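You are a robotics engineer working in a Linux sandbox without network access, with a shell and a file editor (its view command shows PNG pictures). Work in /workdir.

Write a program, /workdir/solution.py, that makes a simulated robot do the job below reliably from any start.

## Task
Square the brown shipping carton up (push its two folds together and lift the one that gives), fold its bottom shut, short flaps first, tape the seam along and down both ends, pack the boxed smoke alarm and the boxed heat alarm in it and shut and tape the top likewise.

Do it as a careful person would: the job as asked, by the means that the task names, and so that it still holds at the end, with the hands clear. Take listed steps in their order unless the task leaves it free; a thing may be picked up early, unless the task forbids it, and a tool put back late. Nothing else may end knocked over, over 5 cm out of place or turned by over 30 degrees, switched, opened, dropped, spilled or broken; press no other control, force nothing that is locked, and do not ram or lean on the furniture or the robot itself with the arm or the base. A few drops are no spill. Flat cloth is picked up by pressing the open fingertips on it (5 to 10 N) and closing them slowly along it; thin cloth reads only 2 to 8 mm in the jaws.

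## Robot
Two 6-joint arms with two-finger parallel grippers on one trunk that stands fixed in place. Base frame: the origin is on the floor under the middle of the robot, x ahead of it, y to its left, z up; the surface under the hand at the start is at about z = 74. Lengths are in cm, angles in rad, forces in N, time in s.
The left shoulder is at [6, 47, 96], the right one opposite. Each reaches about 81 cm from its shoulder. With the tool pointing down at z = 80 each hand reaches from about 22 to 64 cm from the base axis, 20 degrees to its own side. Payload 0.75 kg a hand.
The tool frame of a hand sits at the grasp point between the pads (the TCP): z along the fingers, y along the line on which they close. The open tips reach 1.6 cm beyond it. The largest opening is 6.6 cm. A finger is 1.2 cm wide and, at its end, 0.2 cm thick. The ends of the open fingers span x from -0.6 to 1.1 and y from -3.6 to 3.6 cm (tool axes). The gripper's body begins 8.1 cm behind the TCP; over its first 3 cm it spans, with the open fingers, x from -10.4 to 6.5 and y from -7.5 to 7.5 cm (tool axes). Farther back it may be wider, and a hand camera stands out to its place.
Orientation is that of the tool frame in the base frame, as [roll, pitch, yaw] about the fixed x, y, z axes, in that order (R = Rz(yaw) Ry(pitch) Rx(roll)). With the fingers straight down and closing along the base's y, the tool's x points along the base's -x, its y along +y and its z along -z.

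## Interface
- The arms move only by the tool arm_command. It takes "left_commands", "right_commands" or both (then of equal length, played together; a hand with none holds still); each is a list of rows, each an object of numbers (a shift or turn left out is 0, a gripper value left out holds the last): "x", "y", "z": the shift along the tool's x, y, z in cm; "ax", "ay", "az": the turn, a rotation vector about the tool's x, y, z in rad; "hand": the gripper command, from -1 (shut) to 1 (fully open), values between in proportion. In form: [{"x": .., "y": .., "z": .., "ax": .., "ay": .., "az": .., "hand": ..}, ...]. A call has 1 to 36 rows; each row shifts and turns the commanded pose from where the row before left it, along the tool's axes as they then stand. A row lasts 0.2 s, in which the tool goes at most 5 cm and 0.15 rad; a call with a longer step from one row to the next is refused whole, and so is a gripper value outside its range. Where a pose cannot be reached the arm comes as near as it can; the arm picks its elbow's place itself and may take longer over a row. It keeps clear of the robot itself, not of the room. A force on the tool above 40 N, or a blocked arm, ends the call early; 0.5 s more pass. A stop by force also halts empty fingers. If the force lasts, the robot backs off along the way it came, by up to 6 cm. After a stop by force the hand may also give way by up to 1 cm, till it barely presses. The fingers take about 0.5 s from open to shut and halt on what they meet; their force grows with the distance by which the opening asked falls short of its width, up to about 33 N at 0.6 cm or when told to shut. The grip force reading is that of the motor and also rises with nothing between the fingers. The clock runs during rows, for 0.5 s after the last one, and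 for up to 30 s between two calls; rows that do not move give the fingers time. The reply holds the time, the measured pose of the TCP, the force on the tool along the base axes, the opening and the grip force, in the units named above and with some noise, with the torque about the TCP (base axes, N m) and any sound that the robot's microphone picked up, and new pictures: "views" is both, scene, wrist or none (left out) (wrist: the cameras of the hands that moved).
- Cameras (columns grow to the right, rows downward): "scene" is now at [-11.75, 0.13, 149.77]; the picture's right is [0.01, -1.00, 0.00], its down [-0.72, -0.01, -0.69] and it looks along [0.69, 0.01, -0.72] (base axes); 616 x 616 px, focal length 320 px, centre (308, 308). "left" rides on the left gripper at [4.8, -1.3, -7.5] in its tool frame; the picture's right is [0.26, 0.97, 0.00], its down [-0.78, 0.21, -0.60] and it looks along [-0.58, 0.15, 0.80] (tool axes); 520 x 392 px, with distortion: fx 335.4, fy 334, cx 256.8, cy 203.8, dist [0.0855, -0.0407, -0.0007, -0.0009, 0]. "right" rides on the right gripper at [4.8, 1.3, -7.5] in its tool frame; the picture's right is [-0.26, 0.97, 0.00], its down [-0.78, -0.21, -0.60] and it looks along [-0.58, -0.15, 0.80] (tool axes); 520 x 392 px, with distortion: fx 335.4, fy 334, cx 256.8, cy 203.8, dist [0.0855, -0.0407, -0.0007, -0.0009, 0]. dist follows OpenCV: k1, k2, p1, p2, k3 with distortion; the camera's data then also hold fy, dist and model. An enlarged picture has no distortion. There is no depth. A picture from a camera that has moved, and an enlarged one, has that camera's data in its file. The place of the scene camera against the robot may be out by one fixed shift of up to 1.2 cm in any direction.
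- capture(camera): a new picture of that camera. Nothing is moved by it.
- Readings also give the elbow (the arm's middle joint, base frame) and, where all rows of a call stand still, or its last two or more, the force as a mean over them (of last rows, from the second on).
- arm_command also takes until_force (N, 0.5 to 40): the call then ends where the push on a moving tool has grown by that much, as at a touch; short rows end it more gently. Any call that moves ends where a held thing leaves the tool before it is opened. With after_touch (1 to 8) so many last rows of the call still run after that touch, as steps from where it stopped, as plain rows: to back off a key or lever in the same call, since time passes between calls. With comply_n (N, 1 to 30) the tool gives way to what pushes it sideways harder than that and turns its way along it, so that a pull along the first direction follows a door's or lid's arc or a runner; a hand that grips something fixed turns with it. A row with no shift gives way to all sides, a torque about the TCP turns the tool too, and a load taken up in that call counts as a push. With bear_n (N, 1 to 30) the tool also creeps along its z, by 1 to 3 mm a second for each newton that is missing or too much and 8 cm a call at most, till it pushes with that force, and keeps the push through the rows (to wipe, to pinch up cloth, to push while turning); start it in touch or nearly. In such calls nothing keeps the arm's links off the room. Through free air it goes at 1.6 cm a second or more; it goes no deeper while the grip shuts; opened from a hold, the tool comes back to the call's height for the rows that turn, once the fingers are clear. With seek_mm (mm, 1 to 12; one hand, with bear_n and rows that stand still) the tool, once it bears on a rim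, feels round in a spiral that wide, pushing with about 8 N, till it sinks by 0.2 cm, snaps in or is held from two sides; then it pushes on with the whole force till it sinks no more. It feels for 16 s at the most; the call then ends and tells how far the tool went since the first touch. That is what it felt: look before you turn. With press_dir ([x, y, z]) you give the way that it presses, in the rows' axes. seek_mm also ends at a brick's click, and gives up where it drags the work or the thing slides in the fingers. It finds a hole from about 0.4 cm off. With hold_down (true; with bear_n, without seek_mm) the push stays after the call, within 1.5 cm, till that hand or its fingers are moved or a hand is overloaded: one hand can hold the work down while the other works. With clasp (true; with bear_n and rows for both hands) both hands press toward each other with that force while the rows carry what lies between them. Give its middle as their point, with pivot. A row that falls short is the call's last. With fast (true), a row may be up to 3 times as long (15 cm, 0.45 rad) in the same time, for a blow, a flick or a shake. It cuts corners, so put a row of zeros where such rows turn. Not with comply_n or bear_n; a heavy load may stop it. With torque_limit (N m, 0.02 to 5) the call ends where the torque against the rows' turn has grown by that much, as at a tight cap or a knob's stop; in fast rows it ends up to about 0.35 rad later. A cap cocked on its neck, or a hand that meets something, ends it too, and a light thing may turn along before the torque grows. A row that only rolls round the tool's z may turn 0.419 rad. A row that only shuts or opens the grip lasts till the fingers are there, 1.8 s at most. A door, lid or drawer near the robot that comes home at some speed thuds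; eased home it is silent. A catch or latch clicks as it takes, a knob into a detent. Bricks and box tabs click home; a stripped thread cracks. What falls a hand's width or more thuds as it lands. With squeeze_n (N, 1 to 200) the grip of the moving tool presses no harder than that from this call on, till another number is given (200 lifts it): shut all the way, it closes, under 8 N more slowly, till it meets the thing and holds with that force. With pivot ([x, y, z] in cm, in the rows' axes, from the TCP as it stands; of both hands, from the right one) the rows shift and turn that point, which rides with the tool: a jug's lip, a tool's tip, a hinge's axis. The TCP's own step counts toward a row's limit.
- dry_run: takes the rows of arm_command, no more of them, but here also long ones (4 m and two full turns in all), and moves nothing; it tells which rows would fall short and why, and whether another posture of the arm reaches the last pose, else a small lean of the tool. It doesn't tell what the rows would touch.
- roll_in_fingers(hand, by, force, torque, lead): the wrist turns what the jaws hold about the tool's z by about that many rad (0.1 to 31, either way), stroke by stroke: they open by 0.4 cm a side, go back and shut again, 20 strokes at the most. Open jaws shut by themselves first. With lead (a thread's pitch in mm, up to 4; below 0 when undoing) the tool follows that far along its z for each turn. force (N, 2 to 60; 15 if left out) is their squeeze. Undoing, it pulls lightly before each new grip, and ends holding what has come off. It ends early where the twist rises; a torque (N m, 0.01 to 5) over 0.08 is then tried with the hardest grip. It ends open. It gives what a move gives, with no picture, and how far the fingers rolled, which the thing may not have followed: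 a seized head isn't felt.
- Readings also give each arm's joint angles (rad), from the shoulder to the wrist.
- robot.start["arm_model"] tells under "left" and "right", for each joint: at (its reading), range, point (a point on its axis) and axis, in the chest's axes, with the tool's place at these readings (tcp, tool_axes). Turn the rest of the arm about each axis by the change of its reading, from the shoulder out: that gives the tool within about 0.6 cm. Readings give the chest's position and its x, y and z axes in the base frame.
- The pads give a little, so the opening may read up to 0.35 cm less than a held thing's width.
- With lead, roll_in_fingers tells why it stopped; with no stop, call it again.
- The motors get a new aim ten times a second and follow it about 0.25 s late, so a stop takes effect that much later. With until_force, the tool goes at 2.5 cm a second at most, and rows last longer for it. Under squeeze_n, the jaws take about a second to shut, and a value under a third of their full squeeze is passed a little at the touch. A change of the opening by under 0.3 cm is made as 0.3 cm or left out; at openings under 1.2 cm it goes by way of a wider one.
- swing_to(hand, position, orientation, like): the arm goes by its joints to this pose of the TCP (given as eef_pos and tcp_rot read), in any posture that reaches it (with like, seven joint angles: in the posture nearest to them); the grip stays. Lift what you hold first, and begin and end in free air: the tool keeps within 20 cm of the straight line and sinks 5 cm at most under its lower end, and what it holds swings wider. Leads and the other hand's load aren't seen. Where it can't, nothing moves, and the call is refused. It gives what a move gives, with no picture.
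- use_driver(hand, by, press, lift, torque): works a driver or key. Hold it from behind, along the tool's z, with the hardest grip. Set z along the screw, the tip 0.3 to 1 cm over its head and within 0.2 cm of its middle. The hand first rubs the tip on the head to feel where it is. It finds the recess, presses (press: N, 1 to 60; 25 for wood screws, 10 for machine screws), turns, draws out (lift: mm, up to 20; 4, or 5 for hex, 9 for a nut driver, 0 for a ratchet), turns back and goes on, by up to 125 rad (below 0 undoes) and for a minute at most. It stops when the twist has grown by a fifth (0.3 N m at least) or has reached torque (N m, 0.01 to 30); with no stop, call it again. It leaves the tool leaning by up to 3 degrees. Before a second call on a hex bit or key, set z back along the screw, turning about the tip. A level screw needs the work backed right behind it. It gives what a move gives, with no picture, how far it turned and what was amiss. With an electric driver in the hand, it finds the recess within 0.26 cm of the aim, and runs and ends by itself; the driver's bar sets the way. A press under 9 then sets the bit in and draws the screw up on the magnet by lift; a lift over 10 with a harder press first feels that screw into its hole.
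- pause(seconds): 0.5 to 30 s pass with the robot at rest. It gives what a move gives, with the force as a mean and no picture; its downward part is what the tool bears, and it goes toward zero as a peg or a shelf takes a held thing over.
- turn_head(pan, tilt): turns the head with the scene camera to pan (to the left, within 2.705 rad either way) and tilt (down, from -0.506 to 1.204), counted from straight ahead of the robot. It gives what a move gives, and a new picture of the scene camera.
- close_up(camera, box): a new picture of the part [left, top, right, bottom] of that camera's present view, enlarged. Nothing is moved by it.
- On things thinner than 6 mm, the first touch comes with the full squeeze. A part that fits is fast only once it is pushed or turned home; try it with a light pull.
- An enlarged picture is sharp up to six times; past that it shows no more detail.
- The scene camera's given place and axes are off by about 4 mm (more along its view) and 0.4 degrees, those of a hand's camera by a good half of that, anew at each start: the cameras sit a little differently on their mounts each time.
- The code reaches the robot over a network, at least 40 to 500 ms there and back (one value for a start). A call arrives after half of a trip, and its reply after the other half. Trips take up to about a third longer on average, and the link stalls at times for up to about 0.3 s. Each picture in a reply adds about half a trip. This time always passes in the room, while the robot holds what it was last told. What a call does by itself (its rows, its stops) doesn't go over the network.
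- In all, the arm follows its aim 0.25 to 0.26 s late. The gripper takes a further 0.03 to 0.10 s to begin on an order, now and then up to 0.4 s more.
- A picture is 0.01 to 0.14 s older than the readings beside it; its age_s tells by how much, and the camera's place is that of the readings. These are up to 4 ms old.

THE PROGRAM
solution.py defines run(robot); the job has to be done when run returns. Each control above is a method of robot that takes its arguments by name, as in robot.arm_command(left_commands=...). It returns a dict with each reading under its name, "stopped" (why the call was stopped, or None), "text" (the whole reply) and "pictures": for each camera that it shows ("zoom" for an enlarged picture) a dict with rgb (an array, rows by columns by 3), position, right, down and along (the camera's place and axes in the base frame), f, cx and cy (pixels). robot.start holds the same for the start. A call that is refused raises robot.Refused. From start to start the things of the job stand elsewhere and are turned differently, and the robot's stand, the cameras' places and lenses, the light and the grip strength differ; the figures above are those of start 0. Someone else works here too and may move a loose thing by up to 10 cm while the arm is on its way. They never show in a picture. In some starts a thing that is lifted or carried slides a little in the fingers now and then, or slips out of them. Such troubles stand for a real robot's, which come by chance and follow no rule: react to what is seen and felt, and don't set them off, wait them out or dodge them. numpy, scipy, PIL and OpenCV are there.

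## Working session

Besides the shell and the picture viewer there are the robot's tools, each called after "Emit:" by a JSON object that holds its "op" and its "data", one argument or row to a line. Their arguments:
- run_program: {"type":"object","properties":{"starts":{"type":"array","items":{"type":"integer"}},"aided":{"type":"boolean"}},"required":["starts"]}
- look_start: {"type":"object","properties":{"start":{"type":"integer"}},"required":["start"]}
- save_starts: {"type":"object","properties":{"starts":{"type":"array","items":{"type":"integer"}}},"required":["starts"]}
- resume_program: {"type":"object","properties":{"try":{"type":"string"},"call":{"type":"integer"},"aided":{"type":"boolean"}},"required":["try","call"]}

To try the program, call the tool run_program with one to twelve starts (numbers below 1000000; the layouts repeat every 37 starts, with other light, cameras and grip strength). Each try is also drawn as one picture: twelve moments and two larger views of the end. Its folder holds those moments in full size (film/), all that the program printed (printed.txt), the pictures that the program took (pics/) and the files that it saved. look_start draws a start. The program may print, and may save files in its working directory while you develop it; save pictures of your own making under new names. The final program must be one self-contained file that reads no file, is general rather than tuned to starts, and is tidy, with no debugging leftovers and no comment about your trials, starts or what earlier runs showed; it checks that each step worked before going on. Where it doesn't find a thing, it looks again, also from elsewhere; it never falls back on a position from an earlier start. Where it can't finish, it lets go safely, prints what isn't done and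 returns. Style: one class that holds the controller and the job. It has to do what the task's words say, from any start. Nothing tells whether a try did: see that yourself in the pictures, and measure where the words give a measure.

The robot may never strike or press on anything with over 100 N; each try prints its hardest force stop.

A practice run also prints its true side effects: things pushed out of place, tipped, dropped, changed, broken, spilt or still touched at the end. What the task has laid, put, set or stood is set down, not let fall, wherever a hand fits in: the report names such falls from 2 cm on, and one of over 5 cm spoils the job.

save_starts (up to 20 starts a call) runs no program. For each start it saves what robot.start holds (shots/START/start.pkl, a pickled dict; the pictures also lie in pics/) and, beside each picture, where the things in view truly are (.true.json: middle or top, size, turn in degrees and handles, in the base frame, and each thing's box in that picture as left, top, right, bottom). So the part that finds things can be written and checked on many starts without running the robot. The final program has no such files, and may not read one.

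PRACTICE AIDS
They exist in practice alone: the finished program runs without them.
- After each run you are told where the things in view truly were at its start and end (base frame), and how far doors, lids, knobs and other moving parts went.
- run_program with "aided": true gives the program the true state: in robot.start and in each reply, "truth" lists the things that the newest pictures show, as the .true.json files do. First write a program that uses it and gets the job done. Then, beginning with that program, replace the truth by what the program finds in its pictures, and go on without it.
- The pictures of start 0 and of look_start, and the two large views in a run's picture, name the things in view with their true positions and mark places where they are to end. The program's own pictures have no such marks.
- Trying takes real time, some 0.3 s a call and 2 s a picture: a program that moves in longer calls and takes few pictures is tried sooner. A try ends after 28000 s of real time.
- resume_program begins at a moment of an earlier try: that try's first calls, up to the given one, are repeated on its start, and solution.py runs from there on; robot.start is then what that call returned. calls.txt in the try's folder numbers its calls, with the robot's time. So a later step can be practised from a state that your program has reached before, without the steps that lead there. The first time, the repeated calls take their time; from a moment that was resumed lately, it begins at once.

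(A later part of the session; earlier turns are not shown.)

```bash
cd /workdir; cat src/d_see.py; sed -n 1,330p src/e_job.py
```

```text
    # ------------------------------------------------------------------------ looking

    def look(self, centre=None, size=0):
        """The scene, or so many centimetres all round a point of it."""
        if centre is None or self.overview is None:
            picture = self.robot.capture(camera="scene")["pictures"]["scene"]
            self.overview = View(picture, self.correction, self.table_tint)
        if centre is None:
            return self.overview
        limit = vec(*self.overview.tint.shape[1::-1])
        half = min(size * self.overview.scale(centre), limit.min() / 2)
        middle = np.clip(self.overview.pixels(centre), half, limit - half)
        box = np.r_[middle - half, middle + half].astype(int).tolist()
        return View(self.robot.close_up(camera="scene", box=box)["pictures"]["zoom"], self.correction, self.table_tint)

    def look_at(self, shape, place, *form):
        points = np.vstack(sum(shape(UP, *form).values(), []))
        low, high = points.min(axis=0), points.max(axis=0)
        return self.look(place.at(*(low + high) / 2), np.linalg.norm(high - low) / 2 + 7)

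    def look_from(self, hand):
        """What the camera of a hand at rest shows."""
        picture = self.robot.close_up(camera=hand, box=HAND_VIEW)["pictures"]["zoom"]
        read, pose = self.reading(hand), self.measured(hand)
        rot = pose.rot @ read.rot.T
        placed = {axis: rot @ picture[axis] for axis in ("right", "down", "along")}
        placed["position"] = pose.pos + rot @ (picture["position"] - read.pos)
        return View({**picture, **placed}, np.zeros(6), self.table_tint)

    def face(self, pan=0.0, tilt=1.1):
        self.reply = self.robot.turn_head(pan=pan, tilt=tilt)
        self.overview = View(self.reply["pictures"]["scene"], self.correction, self.table_tint)

    def edge_on(self, hand, point, lean, forward_lean):
        """Shut fingertips at that point, turned so that the scene camera sees their sharp outline."""
        along = leaning(hand, lean, 0, forward_lean)[:, 2]
        closing = unit(np.cross(along, point - self.overview.position))
        return Aim.touching(point, np.column_stack([np.cross(closing, along), closing, along]), TIP, 0)

    def sight_fingertips(self):
        """Shows the fingertips to the scene camera in many postures; gives the clear sightings."""
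        sightings = []
        for x, spread, z, *leans in POSTURES:
            middle = vec(x, -8, z)
            self.travel(**{hand: self.edge_on(hand, middle + vec(0, side * spread, 0), *leans)
                           for hand, side in SIDE.items()})
            view = self.look(middle, spread + 8)
            for hand in SIDE:
                pixel, match = view.fingertips(self.reading(hand))
                self.note("tip", hand, self.tool_point(hand, TIP), (pixel - view.pixels(self.tool_point(hand, TIP))) / view.scale(middle), match)
                if match > 0.75:
                    sightings.append((hand, self.reading(hand), view, pixel))
        self.go_home(*SIDE)
        return sightings

    def calibrate(self):
        """Learns the table's colour, how the camera sits and how far the joints stand from what they read."""
        self.face()
        tint = self.overview.sample(self.overview.tint, cuboid(range(28, 54), range(-70, 10), [TABLE]))
        tint = tint[tint[:, 2] > 0.6 * np.percentile(tint[:, 2], 60)]
        self.table_tint = np.median(tint[tint[:, 1] < np.percentile(tint[:, 1], 20) + 0.03], axis=0)

        def misses(values):
            self.correction = values[:6] * CAMERA_PLAY
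            self.offset = dict(zip(SIDE, values[6:].reshape(2, 6) * JOINT_PLAY))
            for hand, reading, view, pixel in sightings:
                view.correct(self.correction)
                pose = offset_pose(hand, reading, self.offset[hand])
                tip = pose.pos + pose.rot @ SEEN_TIP
                yield (view.pixels(tip) - pixel) / view.scale(tip)

        def errors(values):
            spreads = np.ravel(list(misses(values))) / 0.12
            return np.r_[spreads / (1 + spreads ** 2 / 4) ** 0.25, values]

        sightings = []
        for _ in range(3):
            self.offset = {hand: np.zeros(6) for hand in SIDE}
            sightings += self.sight_fingertips()
            for limit in (1.0, 0.5, 0.5):
                values = least_squares(errors, np.zeros(18)).x
                sightings = [seen for seen, miss in zip(sightings, list(misses(values))) if np.hypot(*miss) < limit]
            self.note("calibrated", len(sightings), self.correction * np.repeat([1, 57.3], 3), *[57.3 * o for o in self.offset.values()], np.std(list(misses(values))))
            if all(sum(seen[0] == hand for seen in sightings) >= 7 for hand in SIDE):
                self.overview = None
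                return
        raise Trouble("the fingertips were not seen clearly")

    def find(self, name, shape, spots, yaws, forms=((),), guess=None):
        """Looks for a thing where it is expected, then all over, then with the head turned; gives place and form."""
        for gaze in ((), (), (0.35, 0.95), (-0.45, 0.95)):
            if gaze:
                self.face(*gaze)
            guess = guess or self.look().search(shape, spots, yaws, forms)
            *found, share = self.look_at(shape, *guess).fit(shape, *guess) if guess else [0]
            if gaze:
                self.face()
            self.note("seen", name, *found[:1], share, *found[1:])
            if share > 0.3 and found[0].distance(guess[0]) < 5:
                self.seen[name] = (lambda eye: shape(eye, *found[1:])), found[0]
                return found
            guess = None
        raise Trouble(f"the {name} was not found")

    def confirm(self, name):
        """Checks that a thing is where it was found, as far as the hands next to it let that be seen."""
        shape, place = self.seen[name]
        view = self.look_at(shape, place)
        best = view.fit(shape, place)[0]
        (area, share), (best_area, _) = view.cover(shape, place), view.cover(shape, best)
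        self.note("still", place, best, area, best_area, share)
        leeway = 1.2 if name == "carton" else 0.5
        if share < 0.05 or best_area > min(1.1 * area + 1.5, area + 18) and best.distance(place) > leeway:
            raise Trouble(f"the {name} has been moved")

    def find_box(self, name):
        return self.find(name, box_shape(BOXES[name], self.bands[name]), BOX_SPOTS, range(0, 180, 30))[0]

    def find_fallen(self, name):
        """The place of a box or the gun if it looks more as if it had fallen over than as it should."""
        def best(shape):
            guess = self.look().search(shape, spots, range(0, 360, 30), [()])
            return self.look_at(shape, *guess).fit(shape, *guess) if guess else (None, 0)

        if name not in self.astray:
            return None
        if name in BOXES:
            fallen, usual, spots = fallen_box_shape(BOXES[name]), box_shape(BOXES[name], self.bands[name]), BOX_SPOTS
        else:
            fallen, usual, spots = flipped_gun_shape, gun_shape, GUN_SPOTS
        place, share = best(fallen)
        self.note("fallen", name, place, share, best(usual)[1], loud=True)
        if share < max(best(usual)[1], 0.2):
            return None
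        self.seen[name] = fallen, place
        return place

    def find_gun(self):
        return self.find("tape gun", gun_shape, GUN_SPOTS, range(-180, 180, 20))[0]

    def find_tube(self, guess=None):
        """The place of the lying carton, and the angle of its short walls."""
        spots = cuboid(range(24, 60, 4), range(-44, 24, 4), [TABLE])
        tube, angle = self.find("carton", tube_shape, spots, range(-45, 46, 15), [[2], [25], [55], [88]], guess)
        return tube, np.clip(angle, 0, 135)

    def find_carton(self, end, is_open=False):
        """Notes where the carton stands with that end up; gives how far its upper long flaps are bent in."""
        spots = cuboid(range(22, 60, 3), range(-36, 20, 3), [HINGES[end]])
        shape, bend = partial(carton_shape, hinges=HINGES[end]), 0 if is_open else 62
        place = self.carton.level(HINGES[end])
        self.carton, bend = self.find("carton", shape, spots, place.yaw + np.arange(-45, 46, 15), [[bend]], (place, bend))
        return bend

    # ------------------------------------------------------------------------ the boxes

    @staticmethod
    def on_box(place, grasp, height=0.0, jaw=0.0, weight=BOX_WEIGHT):
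        """The aim for a grasp, which is given in the box's frame, with the box that high over the place."""
        return Aim(place.at(*grasp.pos) + height * UP, place.rot @ grasp.rot, jaw, np.r_[weight * UP, 0, 0, 0])

    def other_boxes(self, name):
        return [self.seen[other][1] for other in self.unpacked if other != name]

    def plan_parking(self, box, others, slot):
        """The hand, the grasp and the place in the slot with which a box is moved most easily."""
        outline, best = hand_outline(OPEN), None
        for hand, yaw, lean, tilt in product(SIDE, (0, 180), range(-50, 51, 10), (0, -8, 8)):
            grasp = Aim(vec(0, 0, BOX[2] - 1.8), rz(yaw) @ rx(tilt) @ ry(lean) @ DOWN)
            aim = self.on_box(box, grasp)
            taking = joint_margin(hand, [aim, aim.shifted(12 * UP)])
            if taking < 0.1:
                continue
            points = aim.pos + outline @ aim.rot.T
            room = min([clearance(points, other, BOX) for other in others] + [points[:, 2].min() - TABLE])
            beyond = points[points[:, 2] < TABLE + 28, 0].max() - max(box.origin[0] + 4, 54)
            for place in (Place(slot, 90), Place(slot, -90)):
                margin = min(taking, joint_margin(hand, [self.on_box(place, grasp, h) for h in (0, 7)]))
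                cost = (abs(lean) + 4 * abs(tilt) + 4 * max(beyond, 0) + 40 * max(1.5 - room, 0)
                        + 100 * max(0.4 - margin, 0))
                if margin > 0.1 and (best is None or cost < best[0]):
                    best = cost, hand, grasp, place
        if best is None:
            raise Trouble("a box is out of reach")
        return best[1:]

    def take_box(self, name, box, hand, grasp):
        """Takes a box, aiming by the hand's own camera at the last; gives the place that it had."""
        self.astray.add(name)
        self.travel(**{hand: self.on_box(box, grasp, 9, OPEN, 0)})
        self.move(**{hand: self.on_box(box, grasp, 6, OPEN, 0)})
        self.settle(hand)
        place, share = self.look_from(hand).fit(self.seen[name][0], box)
        self.note("q wrist", box.local(place.origin), place.yaw - box.yaw, share)
        if share < 0.4 or place.distance(box) > 3 or abs(place.yaw - box.yaw) > 15:
            raise Trouble(f"the {name} has been moved")
        self.move(1.0, **{hand: self.on_box(place, grasp, 4.5, OPEN, 0)})
        self.settle(hand)
        self.move(1.0, **{hand: self.on_box(place, grasp, 0, OPEN, 0)})
        self.check_arrival(hand)
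        self.grip(hand, BOX[1] - 0.2, lambda: self.carry_box(hand, grasp, place, 14))
        return place

    def carry_box(self, hand, grasp, place, height):
        self.travel(**{hand: self.on_box(place, grasp, height)})
        self.set_down(hand, grasp, place)

    def set_down(self, hand, grasp, place):
        self.move(1.0, **{hand: self.on_box(place, grasp, 1.0)})
        self.settle(hand)
        self.move(0.5, **{hand: self.on_box(place, grasp, -0.3, weight=0)})
        self.release(hand)
        self.move(2.0, **{hand: self.on_box(place, grasp, 7, OPEN, 0)})

    @staticmethod
    def at_side(hand, box, posture, spot, gap=0.0, push=0.0):
        """The back of a shut finger on a side of a fallen box; the spot is y and z in the box's frame."""
        end = SIDE[hand] * np.sign(sin(box.yaw))
        return Aim.touching(box.at(end * (BOX[0] / 2 + gap), *spot), rz(wrap(box.yaw - 90, 180)) @ leaning(hand, 36, *posture),
                            TIP, 0, push * (0.1 * UP - end * box.rot[:, 0]))

    def plan_tipping(self, box, others):
        """How much room the hands have to raise the box's end that is toward y, and their best postures."""
        def room(hand, posture):
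            aims = [self.at_side(hand, box, posture, spot, gap) for spot in (*TIPPING, (0, 24)) for gap in (0, 5)]
            points = np.vstack([aim.pos + hand_outline(0) @ aim.rot.T for aim in aims])
            gaps = [clearance(points, other, BOX) for other in others] + [clearance(points, *DECK_BLOCK) - 0.5]
            return min(joint_margin(hand, aims), min(gaps) / 4)

        postures = {hand: max(product((-115, 115), range(-20, 21, 10)), key=partial(room, hand)) for hand in SIDE}
        return min(room(hand, posture) for hand, posture in postures.items()), postures

    def tip_up(self, name, box):
        """Lifts a fallen box by one end, at best its top, so that it swings upright; slides it if it lies awkwardly."""
        for quarter in (0, 90, -90, 180):
            frame = Place(box.origin, box.yaw + quarter)
            room, postures = self.plan_tipping(frame, self.other_boxes(name))
            self.note("q tipping", quarter, room, postures, loud=True)
            if room > 0.12 and abs(sin(frame.yaw)) > 0.6:
                self.bands[name] = 0 if quarter else BAND
                return self.clasp(name, lambda *args: {hand: self.at_side(hand, frame, postures[hand], *args)
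                                                       for hand in SIDE}, TIPPING, 12)
        x, y, z = box.origin
        goal = Place(vec(4, np.copysign(12, y), z) if z > DECK - 1 else vec(38, min(y, 10), z), 90 * round(box.yaw / 90))
        hand = "left" if y > 0 else "right"
        rot = box.toward(goal, 0.5).rot.T @ leaning(hand, 25, 0, -10)
        self.drag(name, box, goal, {hand: ((0, 0, BOX[1]), rot)}, 2.5)

    def park(self, name):
        """Stands a box that has been found in the slot on the deck that is farther from the other box."""
        box, others = self.seen[name][1], self.other_boxes(name)
        slot = max(SLOTS, key=lambda slot: sum(np.linalg.norm(slot - other.origin) for other in others))
        hand, grasp, place = self.plan_parking(box, others, slot)
        box = self.take_box(name, box, hand, grasp)
        self.move(2.0, **{hand: self.on_box(box, grasp, DECK + 3 - box.origin[2])})
        self.carry_box(hand, grasp, place, 3)
        self.go_home(hand)
        self.astray.remove(name)

    def park_boxes(self):
        """Sees to it that the boxes that are not yet packed stand in the slots, out of the way of the carton."""
        def is_parked(box):
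            return abs(sin(box.yaw)) > 0.95 and min(np.linalg.norm(box.origin - slot) for slot in SLOTS) < 3

        def turn_of(name):
            x, _, z = boxes[name].origin
            return z < DECK - 1, name in fallen, x

        for _ in range(9):
            fallen = {name: box for name in self.unpacked if (box := self.find_fallen(name))}
            boxes = {name: fallen.get(name) or self.find_box(name) for name in self.unpacked}
            waiting = [name for name, box in boxes.items() if name in fallen or not is_parked(box)]
            if not waiting:
                return
            name = min(waiting, key=turn_of)
            if name in fallen:
                self.tip_up(name, boxes[name])
            else:
                self.park(name)
        raise Trouble("the boxes could not be set aside")

    def is_packed(self, name):
        """Whether the colour of a box's top shows inside the open carton."""
        self.centre("top")
        tops = self.carton.level(TABLE + 2 * BOARD + BOX[2])
        view = self.look(tops.origin, 18)
        spots = tops.origin + cuboid(range(-8, 9), range(-11, 12), [0]) @ tops.rot.T
        self.note("packed", name, np.sum(view.sample(view.evidence[BOXES[name]], spots) > 0.5))
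        return np.sum(view.sample(view.evidence[BOXES[name]], spots) > 0.5) > 8

    def measure_box(self, name, grasp):
        """How a box sits in the right hand, which took it with that grasp."""
        view = self.look(self.aim["right"].pos - 3 * UP, 13)
        held, share = view.fit_grasp(self.seen[name][0], self.measured("right"), grasp)
        self.note("box held", held.pos - grasp.pos, np.degrees(rotvec(held.rot @ grasp.rot.T)), share)
        if share < 0.2 or held.steps_to(grasp, 1.8, 0.15) > 1:
            raise Trouble(f"the {name} has slid in the fingers")
        return held

    def pack_box(self, name, along, grasp):
        """Stands a box in the carton, that far along the seam from its middle."""
        if self.is_packed(name):
            return
        self.park_boxes()
        box = self.seen[name][1]
        box = Place(box.origin, wrap(box.yaw - 90, 180) + 90)
        entry, place = (Place(self.carton.at(0, y, 0), self.carton.yaw + 90).level(TABLE + 2 * BOARD)
                        for y in (min(0.7 * along, 0), along))
        box = self.take_box(name, box, "right", grasp)
        self.move(2.0, right=self.on_box(box, grasp, 14))
        self.travel(right=self.on_box(entry, grasp, 22.7))
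        grasp = self.measure_box(name, grasp)
        self.confirm("carton")
        self.move(1.5, right=[self.on_box(entry, grasp, 14), self.on_box(place, grasp, 12)])
        self.settle("right")
        self.note("over", self.tool_point("right", np.zeros(3)))
        self.set_down("right", grasp, place)
        self.move(right=self.on_box(entry, grasp, 18, OPEN, 0))
        self.go_home("right")
        if not self.is_packed(name):
            raise Trouble(f"the {name} is not in the carton")

    def pack(self):
        self.persist(self.spread_long_flaps)
        self.persist(self.park_boxes)
        for along, offset, lean in ((5.7, 0, 20), (-5.7, 1.7, 0)):
            name = max(self.unpacked, key=lambda name: self.seen[name][1].origin[0])
            self.persist(self.pack_box, name, along, Aim(vec(offset, 0, BOX[2] - 1.5), rz(-90) @ leaning("right", lean)))
            self.unpacked.remove(name)
            self.astray.discard(name)

    # ------------------------------------------------------------------------ squaring up

    def drag_flat(self, flat, angle, goal):
        """Slides the flat carton with both hands, which turns it too, or else with the one that reaches it."""
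        def reaches(hand, spot, rot):
            aim = Aim.touching(flat.at(*spot), flat.rot @ rot, LOWER_CORNER)
            return joint_margin(hand, [aim, aim.shifted(14 * UP)]) > 0.1

        contacts = {hand: ((-2, 11 * side - 1, 1.3), leaning(hand, 30)) for hand, side in SIDE.items()}
        if not all(reaches(hand, *contacts[hand]) for hand in SIDE):
            contacts = {hand: ((-2, -1, 1.3), rot) for hand, (spot, rot) in contacts.items() if reaches(hand, spot, rot)}
        if not contacts:
            raise Trouble("the flat carton is out of reach")
        self.drag("carton", flat, goal, contacts, 2.5 + WIDTH * sin(angle))

    def lay_out(self):
        """Brings the carton, unless it is well open, to where both hands get at its folds."""
        goal = Place(vec(38, max(-12, self.gun_home.origin[1] + 37.5), TABLE), 0)
        for _ in range(7):
            tube, angle = self.find_tube()
            if angle > 35 or tube.distance(goal) < 2 + angle / 4 and abs(tube.yaw) < 5 + angle / 4:
                return tube, angle
            self.drag_flat(tube, angle, goal)
        raise Trouble("the flat carton could not be laid out")

    @staticmethod
    def at_fold(hand, fold, across, height, force=(0, 0, 0), lean=27):
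        """Shut fingertips that far from the left fold and over the table."""
        return Aim.touching(fold.at(0, -across, height), fold.rot @ leaning(hand, lean), UPPER_CORNER, 0,
                            fold.rot @ vec(*force))

    def flank(self, tube):
        """Stands the fingertips on the table beside both folds; gives the place of the left ones."""
        def both(height):
            return {"left": self.at_fold("left", fold, -0.8, height), "right": self.at_fold("right", fold, FLAT + 2, height)}

        fold = Place(tube.at(0, FLAT / 2, 0), tube.yaw)
        self.travel(**both(16))
        self.move(2.0, **both(1.3))
        self.settle(*SIDE)
        self.confirm("carton")
        self.touch_down(*SIDE)
        return Place(fold.at(0, fold.local(self.tool_point("left", UPPER_CORNER))[1], 0), fold.yaw)

    def break_open(self, fold, rise):
        """Pushes the folds together and lifts the right one; the tip meets it `rise` over the table."""
        def both(press, right):
            return {"left": self.at_fold("left", fold, 0, stop, press), "right": self.at_fold("right", fold, *right)}

        def tip(hand):
            return fold.local(self.tool_point(hand, UPPER_CORNER))[2]

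        def swung(angle, radius, push=0):
            return both((0, -push / 2, -5), (LENGTH + radius * cos(angle), level + BOARD + radius * sin(angle),
                                             (0, push, 0), min(45, 20 + 0.7 * angle)))

        stop, level = tip("left"), tip("right") - 1.2 * sin(27)
        height = level + rise
        for _ in range(4):
            self.move(0.6, right=[self.at_fold("right", fold, FLAT + gap, height) for gap in (3.2, 1.4)])
            error = tip("right") - level - rise
            self.note("q approach", error)
            if abs(error) < 0.08:
                break
            height -= 0.8 * error
        self.move(0.6, right=self.at_fold("right", fold, FLAT, height, (0, 2, 0)))
        self.move(**both((0, -10, -6), (FLAT - 0.5, height, (0, 18, 0))))
        self.note("q pushed", stop, level, tip("left"), tip("right"))
        self.move(0.4, right=self.at_fold("right", fold, FLAT - 0.6, level + 3.2, (0, 18, 0)))
        self.move_both([swung(20, 17, 8), swung(35, 16.5), swung(50, 16.3), swung(60, 16.3)], 1.0)
        self.note("swung", fold.local(self.tool_point("right", UPPER_CORNER)))
        if self.find_tube()[1] < 2 * AJAR:
            raise Trouble("the carton did not open")
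        self.move(1.5, right=[self.at_fold("right", fold, LENGTH + r * cos(a), r * sin(a), lean=45)
                              for a, r in ((48, 17.5), (35, 17.5), (22, 17.8), (14, 19), (18, 22))])

    @staticmethod
    def astride(fold, angle, jaw=2.6, push=0.0, press=0.0):
        """The right jaws astride the corner that was the right fold, with the walls at that angle."""
        lean = min(45, 90 - angle / 2)
        outward = vec(sin(angle), -cos(angle))
        closing = vec(-cos(lean), sin(lean))
        corner = vec(LENGTH, BOARD) + WIDTH * vec(cos(angle), sin(angle))
        face = corner + BOARD * outward
        if lean < 90 - angle:
            normal, offset = closing, closing @ face + jaw / 2
        else:
            normal, offset = outward, outward @ (face + closing * jaw / 2)
        across, height = np.linalg.solve([vec(0, 1), normal], [corner[1] + BOARD - closing[1] * jaw / 2, offset])
        return Aim.touching(fold.at(0, -across, height), fold.rot @ rx(lean) @ DOWN, TIP, jaw,
                            fold.rot @ vec(0, push, -press))

    def bend_square(self, fold, angle):
        """Swings the walls well past upright, so that they spring back to it.

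        Up to upright the left hand keeps the carton from sliding, then the right one by pressing on it.
        """
        def swung(angles):
            return [self.astride(fold, a, push=np.interp(a, [angle, angle + 15, 50, 90], [0, 7, 7, 4])) for a in angles]

        beside = self.astride(fold, angle).shifted(fold.rot @ vec(0, -1.3, 0))
        self.travel(right=beside.shifted(-9 * beside.rot[:, 2]))
        self.move(1.0, right=[beside, self.astride(fold, angle)])
        self.note("bend in", self.miss("right"))
        self.move(1.5, right=swung(np.linspace(angle, 60, 8)[1:]))
        self.note("bend 60", self.miss("right"), fold.local(self.tool_point("left", UPPER_CORNER)))
        self.move(left=self.at_fold("left", fold, 0, 0.9, (0, 0, -5), 49))
        self.move(1.0, right=swung(range(65, 86, 5)))
        self.note("bend 85", self.miss("right"), fold.local(self.tool_point("left", UPPER_CORNER)))
        fold = Place(fold.at(0, fold.local(self.tool_point("left", UPPER_CORNER))[1], 0), fold.yaw)
        self.move(0.7, right=[self.astride(fold, 90, push=4)] + [self.astride(fold, 92, jaw, push=4) for jaw in (3.4, 4.2, 5)])
        self.note("bend open", self.miss("right"), fold.local(self.tool_point("left", UPPER_CORNER)))
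        self.move(right=self.astride(fold, 92, 5, push=4, press=14))
        self.note("bend pressed", self.miss("right"), fold.local(self.tool_point("left", UPPER_CORNER)))
        if self.miss("right")[2] > 1.3:
            raise Trouble("a fingertip is caught in the fold")
        self.move(left=[self.at_fold("left", fold, *point, lean=49) for point in ((-0.3, 1), (-4, 3), (-9, 25))])
        self.go_home("left")
        self.note("bend alone", self.miss("right"))
        self.move(1.5, right=[self.astride(fold, a, 5, press=np.interp(a, [95, 120], [14, 4])) for a in range(97, 138, 5)])
        self.note("bent", self.miss("right"))
        self.reply = self.robot.pause(seconds=3)
        self.move(1.5, right=[self.astride(fold, a, 5, press=2) for a in range(132, 86, -5)])
        self.lift(8, "right")
        self.go_home("right")

    def square_up(self):
        tube, angle = self.lay_out()
        if angle < 75:
            fold = self.flank(tube)
            if angle < 2 * AJAR:
                self.break_open(fold, next(self.rises))
                angle = AJAR
            self.lift(12, "right")
            tube, _ = self.find_tube((tube, angle))
            self.bend_square(Place(tube.at(0, FLAT / 2, 0), tube.yaw), angle)
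            tube, angle = self.find_tube((tube, 88))
        if abs(angle - 90) > 15:
            raise Trouble("the carton did not stay square")

    # ------------------------------------------------------------------------ turning the carton

    def tumble(self, start, first, end):
        """Clasps the end walls at `start` and stands the carton at the work place with that end up.

        On the way the hands, and with them the carton, pitch about the seam's line from the angle `first`.
        """
        def clasping(stage, gap=0.0, push=0.0):
            place, pitch = stage
            return {hand: Aim.touching(place.at(0, side * (END + gap), 0), place.rot @ ry(pitch) @ leaning(hand, 75, 180),
                                       UPPER_CORNER, jaw, place.rot @ vec(0, -side * push, 0.04 * push))
                    for hand, side in SIDE.items()}
```

```bash
cd /workdir; sed -n 330,640p src/e_job.py
```

```text
                    for hand, side in SIDE.items()}

        height, last, jaw = CLASPS[end]
        aloft = WORK.level(TABLE + 19.5 if first != last else height + 3)
        way = [(start, first), (start.raised(3), first)]
        way += [(aloft, pitch) for pitch in np.linspace(first, last, 1 + abs(last - first) // 5)]
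        self.clasp("carton", clasping, way + [(WORK.level(height + rise), last) for rise in (1, -0.3)], 12)
        self.carton = WORK

    def stand_up(self):
        """Stands the lying tube on end, its bottom flaps up."""
        tube, angle = self.find_tube()
        self.tumble(Place(tube.at(0, WIDTH / 2 * (1 - cos(angle)), FLANK), tube.yaw), -90, "bottom")

    def turn_over(self):
        self.slide(WORK, "bottom")
        self.tumble(self.carton.raised(-8.7), 90, "top")

    def centre(self, end):
        """Sees to it that the open carton stands at the work place."""
        height, pitch, _ = CLASPS[end]
        for _ in range(3):
            self.find_carton(end, is_open=True)
            if self.carton.distance(WORK) < 3 and abs(self.carton.yaw) < 9:
                return
            self.tumble(self.carton.level(height), pitch, end)
        raise Trouble("the carton could not be put in place")

    @staticmethod
    def at_corners(place, gap=0.0, push=0.0):
        """Each hand's open fingertips either side of one of two opposite corners."""
        twist, aims = 24, {}
        for hand, side in SIDE.items():
            middle = side * vec(FLANK + gap - OPEN / 2 * cos(twist), END + gap - OPEN / 2 * sin(twist), 0)
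            aims[hand] = Aim.touching(place.at(*middle) - 2.2 * UP, place.rot @ rz(-twist) @ leaning(hand, 26),
                                      UPPER_CORNER, OPEN, -push * place.rot @ unit(middle * vec(0.5, 1, 0)))
        return aims

    def slide(self, goal, end):
        """Slides and turns the carton on the table."""
        goal = goal.level(HINGES[end])
        for leeway in (1, 1, 1.3, 1.6, 2, 2):
            self.find_carton(end)
            start = self.carton
            if start.distance(goal) < 1.5 * leeway and abs(start.yaw - goal.yaw) < 4.5 * leeway:
                return
            self.travel(**self.at_corners(start.raised(4), 2))
            self.move(2.0, **self.at_corners(start, 1.5))
            self.confirm("carton")
            shares = np.linspace(0, 1, 2 + int(abs(goal.yaw - start.yaw) / 5))
            self.move(1.0, **self.at_corners(start))
            self.move_both([self.at_corners(start.toward(goal, share), 0, 3) for share in shares], 1.2)
            self.note("slide moved", *[goal.local(self.tool_point(hand, UPPER_CORNER)) for hand in SIDE])
            self.move_both([self.at_corners(goal), self.at_corners(goal, 1.5)], 1.0)
            self.carton = goal
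            self.move(**self.at_corners(self.carton.raised(4), 2))
            self.go_home(*SIDE)
        raise Trouble("the carton could not be turned on the table")

    # ------------------------------------------------------------------------ folding

    @staticmethod
    def on_flap(hinge, angle, radius, off=0.0):
        """Distance from the carton's middle and height of a point on a flap's outer face."""
        off += BOARD / 2
        return hinge - radius * sin(angle) + off * cos(angle), radius * cos(angle) + off * sin(angle)

    def fold_short_flaps(self, limit):
        """Creases both and leaves the open right jaws on them, a finger on each; gives their way out."""
        carton, lane, hinge = self.carton, 4.5, LENGTH / 2 + BOARD / 2

        def right(angle, radius, tip, lean, push=0.0, off=0.0):
            along, height = self.on_flap(hinge, angle, radius, off)
            return Aim.touching(carton.at(lane, -along, height), carton.rot @ rx(lean) @ DOWN, tip, OPEN,
                                carton.rot @ vec(0, push * cos(angle), -push * sin(angle)))

        def by_tip(angle, push=0.0, off=0.0):
            return right(angle, 6.5, vec(0, -3.4, 1.6), np.interp(angle, [0, 100], [42, 20]), push, off + 0.1)

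        def by_rim(angle, push=0.0):
            return right(angle, FLAP, vec(0, -4.55, -1.0), np.interp(angle, [50, 95], [40, 22]), push)

        def pair(angle, off=0.0):
            push = 0 if off else np.interp(angle, [0, 15], [0, 3])
            left = self.on_flap(hinge, angle, np.interp(angle, [0, 90], [6.3, 4.8]), off + 0.7 * cos(angle) ** 2)
            return {"left": Aim.touching(carton.at(lane, *left), carton.rot @ leaning("left", 45), vec(0.4, 0, 1.6), 0,
                                         carton.rot @ vec(0, -push * cos(angle), -push * sin(angle))),
                    "right": by_tip(angle, push, off)}

        self.travel(**{hand: aim.shifted(8 * UP) for hand, aim in pair(0, 4).items()})
        self.move(**pair(0, 4))
        self.settle(*SIDE)
        self.confirm("carton")
        self.move_both([pair(angle) for angle in np.linspace(0, 95, 16)], 1.5)
        self.note("short")
        self.move(1.5, right=[by_tip(angle) for angle in (80, 65, 50)] + [by_tip(50, off=3), by_rim(50).shifted(2 * UP)])
        self.settle("right")
        self.note("released")
        self.move(1.0, right=[by_rim(angle, np.interp(angle, [50, 90, 97], [0, 2.5, 5])) for angle in np.linspace(50, limit, 7)])
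        self.move(left=[Aim.touching(carton.at(*point), carton.rot @ leaning("left", 45), TIP)
                        for point in ((lane, 11, 4), (lane, 16, 12))])
        self.note("wedge", carton.local(self.tool_point("right", vec(0, 3.4, 1.6))))
        return [by_rim(limit).shifted(carton.rot @ vec(0, *shift)) for shift in ((0, 1.5), (0, 4), (-5, 13))]

    def on_long_flap(self, hand, angle, radius, along, off):
        """A point on the near flap for the left hand, or on the far one for the right, toward the hand's end."""
        across, height = self.on_flap(FLANK - BOARD / 2, angle, radius, off)
        return self.carton.at(-SIDE[hand] * across, SIDE[hand] * along, BOARD + height)

    def pinching(self, hand, grasp, angle, jaw=0.0, back=0.0):
        """A grasp of a long flap is given by how far along the seam it is, and by the hand's lean and roll."""
        along, lean, roll = grasp
        rot = self.carton.rot @ leaning(hand, lean, roll, SIDE[hand] * angle)
        return Aim(self.on_long_flap(hand, angle, 7.3, along, -BOARD / 2) - back * rot[:, 2], rot, jaw)

    def crease(self, grasp, angles, *hands):
        """Takes long flaps between the pads at the first angle and bends them through the others."""
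        def at(*args):
            return {hand: self.pinching(hand, grasp, *args) for hand in hands}

        self.travel(**{hand: aim.shifted(5 * UP) for hand, aim in at(angles[0], 6, 7).items()})
        self.move(**at(angles[0], 6, 5))
        self.settle(*hands)
        if len(hands) == 2:
            self.confirm("carton")
        self.move(1.5, **at(angles[0], 6))
        self.play({hand: [aim] * 3 for hand, aim in at(angles[0]).items()})
        self.note("pinched", [self.opening(hand) for hand in hands])
        if not all(0.12 < self.opening(hand) < 0.6 for hand in hands):
            raise Trouble("a long flap was missed")
        self.move_both([at(angle) for angle in angles], 1.2)

    def spread_long_flaps(self):
        """Bends them outward, so that they stand in the way of neither a box nor the short flaps."""
        grasp = 7, 30, 0
        self.centre("top")
        self.crease(grasp, (0, -7, -15, -22, -15, -9), *SIDE)
        self.play({hand: [self.pinching(hand, grasp, -9, 3)] * 3 for hand in SIDE})
        self.move(2.0, **{hand: self.pinching(hand, grasp, -9, 3, 6) for hand in SIDE})
        self.go_home(*SIDE)
        self.note("spread")

    def fold_long_flap(self, hand, withdrawal=None):
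        """Folds the hand's flap and leaves the hand on it.

        A flap that is merely pushed takes the light carton along. So it is bent between the pads,
        and then pressed down by the outer finger while the inner one stands before its rim.
        """
        carton, side = self.carton, SIDE[hand]
        grasp = 10.3, 64, 90 - 90 * side

        def pressing(angle, forward_lean, jaw, push):
            rot = carton.rot @ leaning(hand, *grasp[1:], side * forward_lean)
            return Aim.touching(self.on_long_flap(hand, angle, 6.1, 9.1, 0), rot,
                                TIP + side * vec(0.6, -jaw / 2, 0), jaw, -push * UP)

        self.crease(grasp, range(-5, 61, 5), hand)
        self.note("long creased")
        self.move(1.0, **{hand: [pressing(61, 56, 1.3, 2), pressing(63, 40, 2.4, 3), pressing(66, 20, 3.8, 4),
                                 pressing(74, 0, 4.4, 4)]})
        self.note("long", carton.local(self.tool_point(hand, TIP)))
        if withdrawal:
            self.move(1.5, right=withdrawal)
        self.move(0.7, **{hand: [pressing(82, -6, 4.4, 6), pressing(90, -10, 4.4, 8)]})
        self.move(0.4, **{hand: [pressing(90, -10, jaw, 8) for jaw in (3.4, 2.4, 1.3)]})
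        self.note("long shut", carton.local(self.tool_point(hand, TIP)))
        if self.miss(hand)[2] > 1.2:
            raise Trouble("a long flap did not go down")

    def fold_shut(self, end):
        """Leaves the long flaps ajar, as they spring back, with the short ones under them."""
        self.centre(end)
        self.fold_long_flap("left", self.fold_short_flaps(102 if end == "bottom" else 97))
        self.fold_long_flap("right")
        self.lift(12, *SIDE)
        self.go_home(*SIDE)
        bend = self.find_carton(end)
        self.note("folded", bend)
        if bend < 30:
            raise Trouble("the flaps did not stay folded")

    # ------------------------------------------------------------------------ taping

    @staticmethod
    def gun_aim(place, height=0.0, jaw=0.0, weight=GUN_WEIGHT):
        """The right hand on the handle of the gun, which is that high over the place."""
        return Aim.touching(place.at(*GUN_MIDDLE) + height * UP, place.rot @ GUN_GRASP.rot,
                            (GUN_MIDDLE - GUN_GRASP.pos) @ GUN_GRASP.rot, jaw, weight * UP)

    def within_reach(self, gun):
        """The gun turned about its handle by as little as keeps the arm off its limits and off the robot's body."""
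        handle = gun.at(*GUN_GRASP.pos)
        for twist in (0, 6, 12, 18, -6, -12, -18):
            place = Place(handle + rz(twist) @ (gun.origin - handle), gun.yaw + twist)
            aims = [self.gun_aim(place, height) for height in (0, 7, 30)]
            x, y, _ = aims[0].pos - HAND * aims[0].rot[:, 2]
            if joint_margin("right", aims) > 0.12 and (x > WRIST_ROOM[0] or y < WRIST_ROOM[1]):
                return place
        return None

    @staticmethod
    def on_butt(place, side, yaw, angle, pitch, height=0.0, jaw=0.0):
        """The right hand on the end of the handle, which is raised about the gun's tip by that angle."""
        spot = place.at(GUN_TIP - GUN_SPAN * cos(angle), side * GUN_GRASP.pos[1],
                        GUN_MIDDLE[2] * cos(angle) + GUN_SPAN * sin(angle) + height)
        return Aim(spot, place.rot @ ry(pitch) @ rz(yaw) @ DOWN, jaw, np.r_[GUN_WEIGHT * sin(angle) * UP, 0, 0, 0])

    def relay_gun(self, gun, side):
        """Lifts the gun so that it hangs, turns it, and lays it down in its place; side is -1 if it is upside down."""
        def taking(yaw, pitch, twist):
            return partial(self.on_butt, gun, side, yaw + twist, pitch=pitch)

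        def laying(yaw, twist, angle, height=0.0, jaw=0.0):
            home = Place(self.gun_home.origin, self.gun_home.yaw + twist)
            return self.on_butt(home, 1, yaw + 90 - 90 * side, angle, np.interp(angle, [0, 90], [15, -30]), height, jaw)

        def lay_down():
            self.travel(right=laying(yaw, home_twist, 90, 7))
            self.move(1.0, right=laying(yaw, home_twist, 90, 1.5))
            self.touch_down("right")
            self.move(1.5, right=[laying(yaw, home_twist, angle) for angle in range(85, -1, -5)])
            self.release("right", 5.5)
            self.move(2.0, right=laying(yaw, home_twist, 0, 20, 5.5))
            self.go_home("right")

        def ease(option):
            yaw, pitch, twist, home_twist = option
            margins = (joint_margin("right", [taking(yaw, pitch, twist)(0, height=height) for height in (0, 18, 36)]),
                       joint_margin("right", [laying(yaw, home_twist, angle) for angle in (0, 30, 60, 90)]))
            return min(*margins, 0.3) - (abs(pitch) / 3 + abs(twist) + abs(home_twist)) / 200

        yaw, pitch, twist, home_twist = max(product((0, 180), (0, -20, 20), (0, -12, 12), (0, -15, 15)), key=ease)
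        self.note("relay", yaw, pitch, twist, home_twist, ease((yaw, pitch, twist, home_twist)), loud=True)
        at = taking(yaw, pitch, twist)
        self.astray.add("tape gun")
        self.travel(right=at(0, height=20, jaw=5.5))
        self.move(right=at(0, height=7, jaw=5.5))
        self.settle("right")
        self.confirm("tape gun")
        self.move(1.0, right=at(0, jaw=5.5))
        self.settle("right")
        self.grip("right", HANDLE, lay_down)
        self.move(1.5, right=at(0, height=34))
        self.note("hanging")
        lay_down()

    def ready_gun(self):
        """Sees to it that the gun lies the right way up and can be taken; gives its place."""
        for _ in range(3):
            flipped = self.find_fallen("tape gun")
            gun = flipped or self.find_gun()
            if not flipped and self.within_reach(gun):
                return gun
            self.relay_gun(gun, -1 if flipped else 1)
        raise Trouble("the tape gun lies so that it cannot be taken")

    def take_gun(self, gun):
        place = self.within_reach(gun)
        self.astray.add("tape gun")
        hover, grasp = (self.gun_aim(place, height, 5.5, 0) for height in (7, 0))
        self.travel(right=hover.shifted(14 * UP))
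        self.move(right=hover)
        self.settle("right")
        self.confirm("tape gun")
        self.move(1.0, right=grasp)
        self.settle("right")
        self.grip("right", HANDLE, self.return_gun)
        self.gun_grasp = GUN_GRASP
        self.move(1.0, right=self.gun_aim(place, 6))
        self.move(right=self.gun_aim(place, 30))

    def return_gun(self):
        """Lowers the gun well away from the other things, if the wrist allows, and carries it low to its place."""
        place = self.within_reach(self.gun_home) or self.gun_home
        lane = GUN_LANE if joint_margin("right", [self.gun_aim(low, 9) for low in (GUN_LANE, place)]) > 0 else place
        self.travel(right=self.gun_aim(lane, 30))
        self.move(2.5, right=[self.gun_aim(lane, 9), self.gun_aim(place, 9), self.gun_aim(place, 3)])
        self.settle("right")
        self.move(0.5, right=self.gun_aim(place, 0.6 + self.gun_grasp.pos[2] - GUN_GRASP.pos[2]))
        self.touch_down("right")
        self.release("right", 5.5)
        self.move(2.0, right=self.aim["right"].shifted(20 * UP))
        self.go_home("right")
        self.astray.remove("tape gun")

    @property
    def roller(self):
        return (GUN_ROLLER - self.gun_grasp.pos) @ self.gun_grasp.rot

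    def rolling(self, along, height, tilt, force=(0, 0), frame=None):
        """The gun upright, tilted forward by `tilt`, its roller at that point of the seam's plane."""
        frame = frame or self.carton
        gun = frame.rot @ rx(-tilt) @ -np.eye(3)[::-1]
        push = frame.rot @ vec(0, *force)
        give = GUN_GIVE * (push @ gun[:, 1]) * gun[:, 1]
        aim = Aim.touching(frame.at(0, along, height) + give, gun @ self.gun_grasp.rot, self.roller, 0, push)
        weight = np.r_[GUN_WEIGHT * UP, np.cross(gun @ (GUN_MIDDLE - self.gun_grasp.pos), GUN_WEIGHT * UP) / 100]
        return aim._replace(wrench=aim.wrench + weight)

    def measure_gun(self):
        """Holds the gun upright and edge on to the camera, and sees how it sits in the fingers."""
        self.gun_grasp = GUN_GRASP._replace(rot=ry(-GUN_SAG) @ GUN_GRASP.rot)
        self.travel(right=self.rolling(0, 0, 0, frame=Place(vec(38, -40, TABLE + 14), 51)))
        view = self.look(self.aim["right"].pos - 4 * UP, 21)
        self.gun_grasp, share = view.fit_grasp(gun_shape, self.measured("right"), self.gun_grasp)
        self.note("gun held", self.gun_grasp.pos, np.degrees(rotvec(self.gun_grasp.rot @ GUN_GRASP.rot.T)), share)
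        sag = np.degrees(np.linalg.norm(rotvec(self.gun_grasp.rot @ GUN_GRASP.rot.T)))
        if share < 0.25 or sag > 13 or np.linalg.norm(self.gun_grasp.pos - GUN_GRASP.pos) > 1.6:
            raise Trouble("the tape gun has slid in the fingers")

    def roll(self, *legs, speed=0.8, limit=2.8):
```

```bash
cd /workdir; sed -n 640,815p src/e_job.py; cat build.py
```

```text
    def roll(self, *legs, speed=0.8, limit=2.8):
        """Rolls through the legs; gives how far the roller ends from the last one (along, height)."""
        self.move(speed, right=[self.rolling(*leg) for leg in legs])
        aim = self.aim["right"]
        miss = (self.tool_point("right", self.roller) - aim.pos - aim.rot @ self.roller) @ self.carton.rot
        self.note("roll", np.round(legs[-1][:3], 1), miss)
        if np.linalg.norm(miss) > limit:
            raise Trouble("the roller left its track")
        return miss[1:]

    def hold_from_side(self):
        def aim(x, y, z, push=0):
            return Aim.touching(self.carton.at(x, y, z), self.carton.rot @ rz(120) @ leaning("right", 40),
                                LOWER_CORNER, 0, -push * UP)

        self.lift(3, "left")
        self.move(left=self.aim["left"].shifted(self.carton.rot @ vec(0, 8, 6)))
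        self.travel(left=aim(7, 9, 9))
        self.move(1.5, left=[aim(6, 4, 3), aim(6, 4, 0.6), aim(6, 4, 0.6, 12)])

    def roll_up(self):
        """Sticks the tape low on the first end wall and rolls up over its edge; gives the roller's place there."""
        wall, press = -END - ROLLER, (8, 0)
        start = self.rolling(wall - 3, 3, 0)
        self.travel(right=start.shifted(vec(-3, -10, 0)))
        self.move(2.0, right=[start, self.rolling(wall - 2, TAIL, -5)])
        self.settle("right", limit=4)
        self.heard.clear()
        wall += self.roll((wall, TAIL, -5), (wall, TAIL, -5, press))[0]
        wall += self.roll((wall, TAIL, -5, press), (wall, -1.5, -5, press))[0]
        for height in np.arange(0, 3.7, 0.4):
            if self.roll((wall, height, -5, press), limit=7)[0] > 2:
                break
        if self.heard[-2:] != ["rip", "rip"]:
            raise Trouble("the tape did not stick to the first end wall")
        self.heard.clear()
        top = ROLLER + 1.5 * BOARD
        top += self.roll((wall + 3.2, height, -5), (wall + 3.2, top, -5, (0, -8)))[1]
        return wall + END + ROLLER, top

    def roll_over(self, edge, top):
        """Rolls on until the roller has dropped over the far edge; gives the aims for the wall and for the top.

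        An arm that sticks drops less than usual, and has to be aimed the lower from there on.
        """
        levels = [0.0]
        for beyond in (-1.5, *np.arange(-0.7, 3, 0.5)):
            ahead, above = self.roll((edge + beyond, top, np.interp(beyond, [-1.5, -0.7], [50, 56]), (0, -8)), limit=4.5)
            if above < -1.1 or levels[-1] - 0.2 < above < max(levels) - 0.7:
                self.note("far edge")
                return edge + beyond + ahead - 0.75, top - 0.8 * (above + 1.5)
            levels.append(above)
        raise Trouble("the roller did not get to the end of the seam")

    def roll_down(self, wall, top):
        """Rolls down the far wall, and tilts the gun back until its blade cuts."""
        press = -8, 0
        wall += self.roll((wall, top - 1.6, 62, (-4, -3)), (wall, top - 2.5, 65, press))[0]
        if "snap" in self.heard:
            raise Trouble("the tape broke")
        self.heard.clear()
        for low in top - ROLLER - 1.5 * BOARD + TAIL - vec(0, 0.8, 1.6):
            miss = self.roll((wall, low, 65, press))
            if "rip" in self.heard:
                break
        else:
            raise Trouble("the tape did not stick to the far end wall")
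        wall, low = vec(wall, low) + miss * vec(1, -1)
        self.heard.clear()
        for tilt in (56, *range(48, 20, -4)):
            self.roll((wall, low, tilt, (-5, 0)), limit=4)
            if "snap" in self.heard:
                break
        self.roll((wall + 1, low, tilt), (wall + 3, low, tilt), (wall + 3, 6, 30), speed=1.5)

    def lay_tape(self):
        self.measure_gun()
        middle, top = self.roll_up()
        top += self.roll((middle - 3, top, -5, (1, -8)))[1]
        self.note("on top")
        self.hold_from_side()
        top += self.roll((middle + 5, top, 17, (1, -8)), (middle + 9, top, 35, (1, -8)))[1]
        self.roll_down(*self.roll_over(middle + END, top))

    def hold_shut(self):
        """Presses both long flaps down with the open left fingertips, near the end of the seam."""
        def aim(height, push=0.0):
            return Aim.touching(self.carton.at(0, 7.5, 0.6 + height), self.carton.rot @ leaning("left", 35),
                                LOWER_CORNER, OPEN, -push * UP)

        self.travel(left=aim(12))
        self.move(left=aim(7.5))
        self.confirm("carton")
        self.move(1.2, left=[aim(5), aim(2.5, 5), aim(0, 9), aim(0, 12)])
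        self.note("held shut", self.carton.local(self.tool_point("left", LOWER_CORNER)))

    def tape(self, end):
        if end not in self.taped:
            self.slide(TAPING, end)
            self.hold_shut()
            gun = self.ready_gun()
            self.find_carton(end)
            self.take_gun(gun)
            self.lay_tape()
            self.taped.add(end)
            self.lift(5, "left")
            self.go_home("left")
            self.move(right=self.rolling(0, 8, 30))
            self.return_gun()
        if not self.shows_tape(end):
            self.taped.remove(end)
            raise Trouble("the tape has a gap")
        self.tidy_gun()

    def tidy_gun(self):
        """Makes sure that the gun lies as it did at first."""
        for tries_left in (2, 1, 0):
            gun = self.ready_gun()
            if gun.distance(self.gun_home) < 3.5 and abs(wrap(gun.yaw - self.gun_home.yaw)) < 22:
                return
            if tries_left:
                self.take_gun(gun)
                self.return_gun()
        raise Trouble("the tape gun is not back in its place")

    def shows_tape(self, end):
        """Whether tape, more orange than the board beside it, shows all along the seam and down the near end wall."""
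        def orange(lanes, y, z):
            return np.median(view.sample(view.tint, np.array([self.carton.at(x, y, z) for x in lanes])) @ vec(0, 1, 1))

        self.find_carton(end)
        view = self.look(self.carton.origin, 18)
        strip = [(y, 1.5 * BOARD) for y in np.arange(-11, 11.1, 0.5)] + [(END, z) for z in np.arange(-1, -5.1, -0.5)]
        contrast = [orange((-1, 0, 1), *spot) - orange((-7, -6, -5, 5, 6, 7), *spot) for spot in strip]
        self.note("taped", sliding_window_view(contrast, 4).max(axis=1).min())
        return sliding_window_view(contrast, 4).max(axis=1).min() > 0.17

    # ------------------------------------------------------------------------ the job

    def get_ready(self):
        for hand in SIDE:
            self.swing(hand, self.reading(hand).shifted(UP))
        self.go_home(*SIDE)
        self.calibrate()
        self.gun_home = self.find_gun()

    def steps(self):
        return [("getting ready", self.get_ready),
                ("setting the boxes aside", lambda: self.persist(self.park_boxes, tries=6)),
                ("squaring the carton up", lambda: self.persist(self.square_up, tries=8)),
                ("standing the carton bottom up", lambda: self.persist(self.stand_up)),
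                ("folding the bottom shut", lambda: self.persist(self.fold_shut, "bottom")),
                ("taping the bottom", lambda: self.persist(self.tape, "bottom", tries=5)),
                ("turning the carton over", lambda: self.persist(self.turn_over)),
                ("packing the alarms", self.pack),
                ("folding the top shut", lambda: self.persist(self.fold_shut, "top")),
                ("taping the top", lambda: self.persist(self.tape, "top", tries=5))]

    def run(self):
        steps = self.steps()
        for index, (_, step) in enumerate(steps):
            try:
                step()
            except (Trouble, self.robot.Refused) as trouble:
                print(f"Not done, because {trouble}: " + ", ".join(name for name, _ in steps[index:]) + ".")
                with suppress(Trouble, self.robot.Refused):
                    self.clear_hands()
                return


def run(robot):
    CartonPacker(robot).run()
import sys,glob,re
# build.py final | build.py [first last] [cp=run:call] [truth=0] [notes=a,b] [x=file]
parts=''.join(open(f).read() for f in sorted(glob.glob('src/[a-f]_*.py')))
a=sys.argv[1:]
if a==['final']:
    parts=re.sub(r'\n *self\.(note|checkpoint)\(.*','',parts)
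    open('solution.py','w').write(parts.rstrip()+'\n'); sys.exit()
o=dict(x.split('=') for x in a if '=' in x); n=[int(x) for x in a if '=' not in x]
cfg=''
if n: cfg+='FIRST,LAST=%d,%d\n'%tuple(n)
if 'cp' in o:
    r,c=o['cp'].split(':'); f=glob.glob('runs/%s*/cp_%03d_*'%(r,int(c)))[0]; print(f); cfg+='STATE=%r\n'%open(f).read()
if 'loud' in o: cfg+='LOUD=True\n'
if 'notes' in o: cfg+='NOTES=%r\n'%[x for x in o['notes'].split(',') if x]
open('solution.py','w').write(parts+open('src/z_dev.py').read().replace('#CONFIG',cfg)+(open(o['x']).read() if 'x' in o else ''))
```

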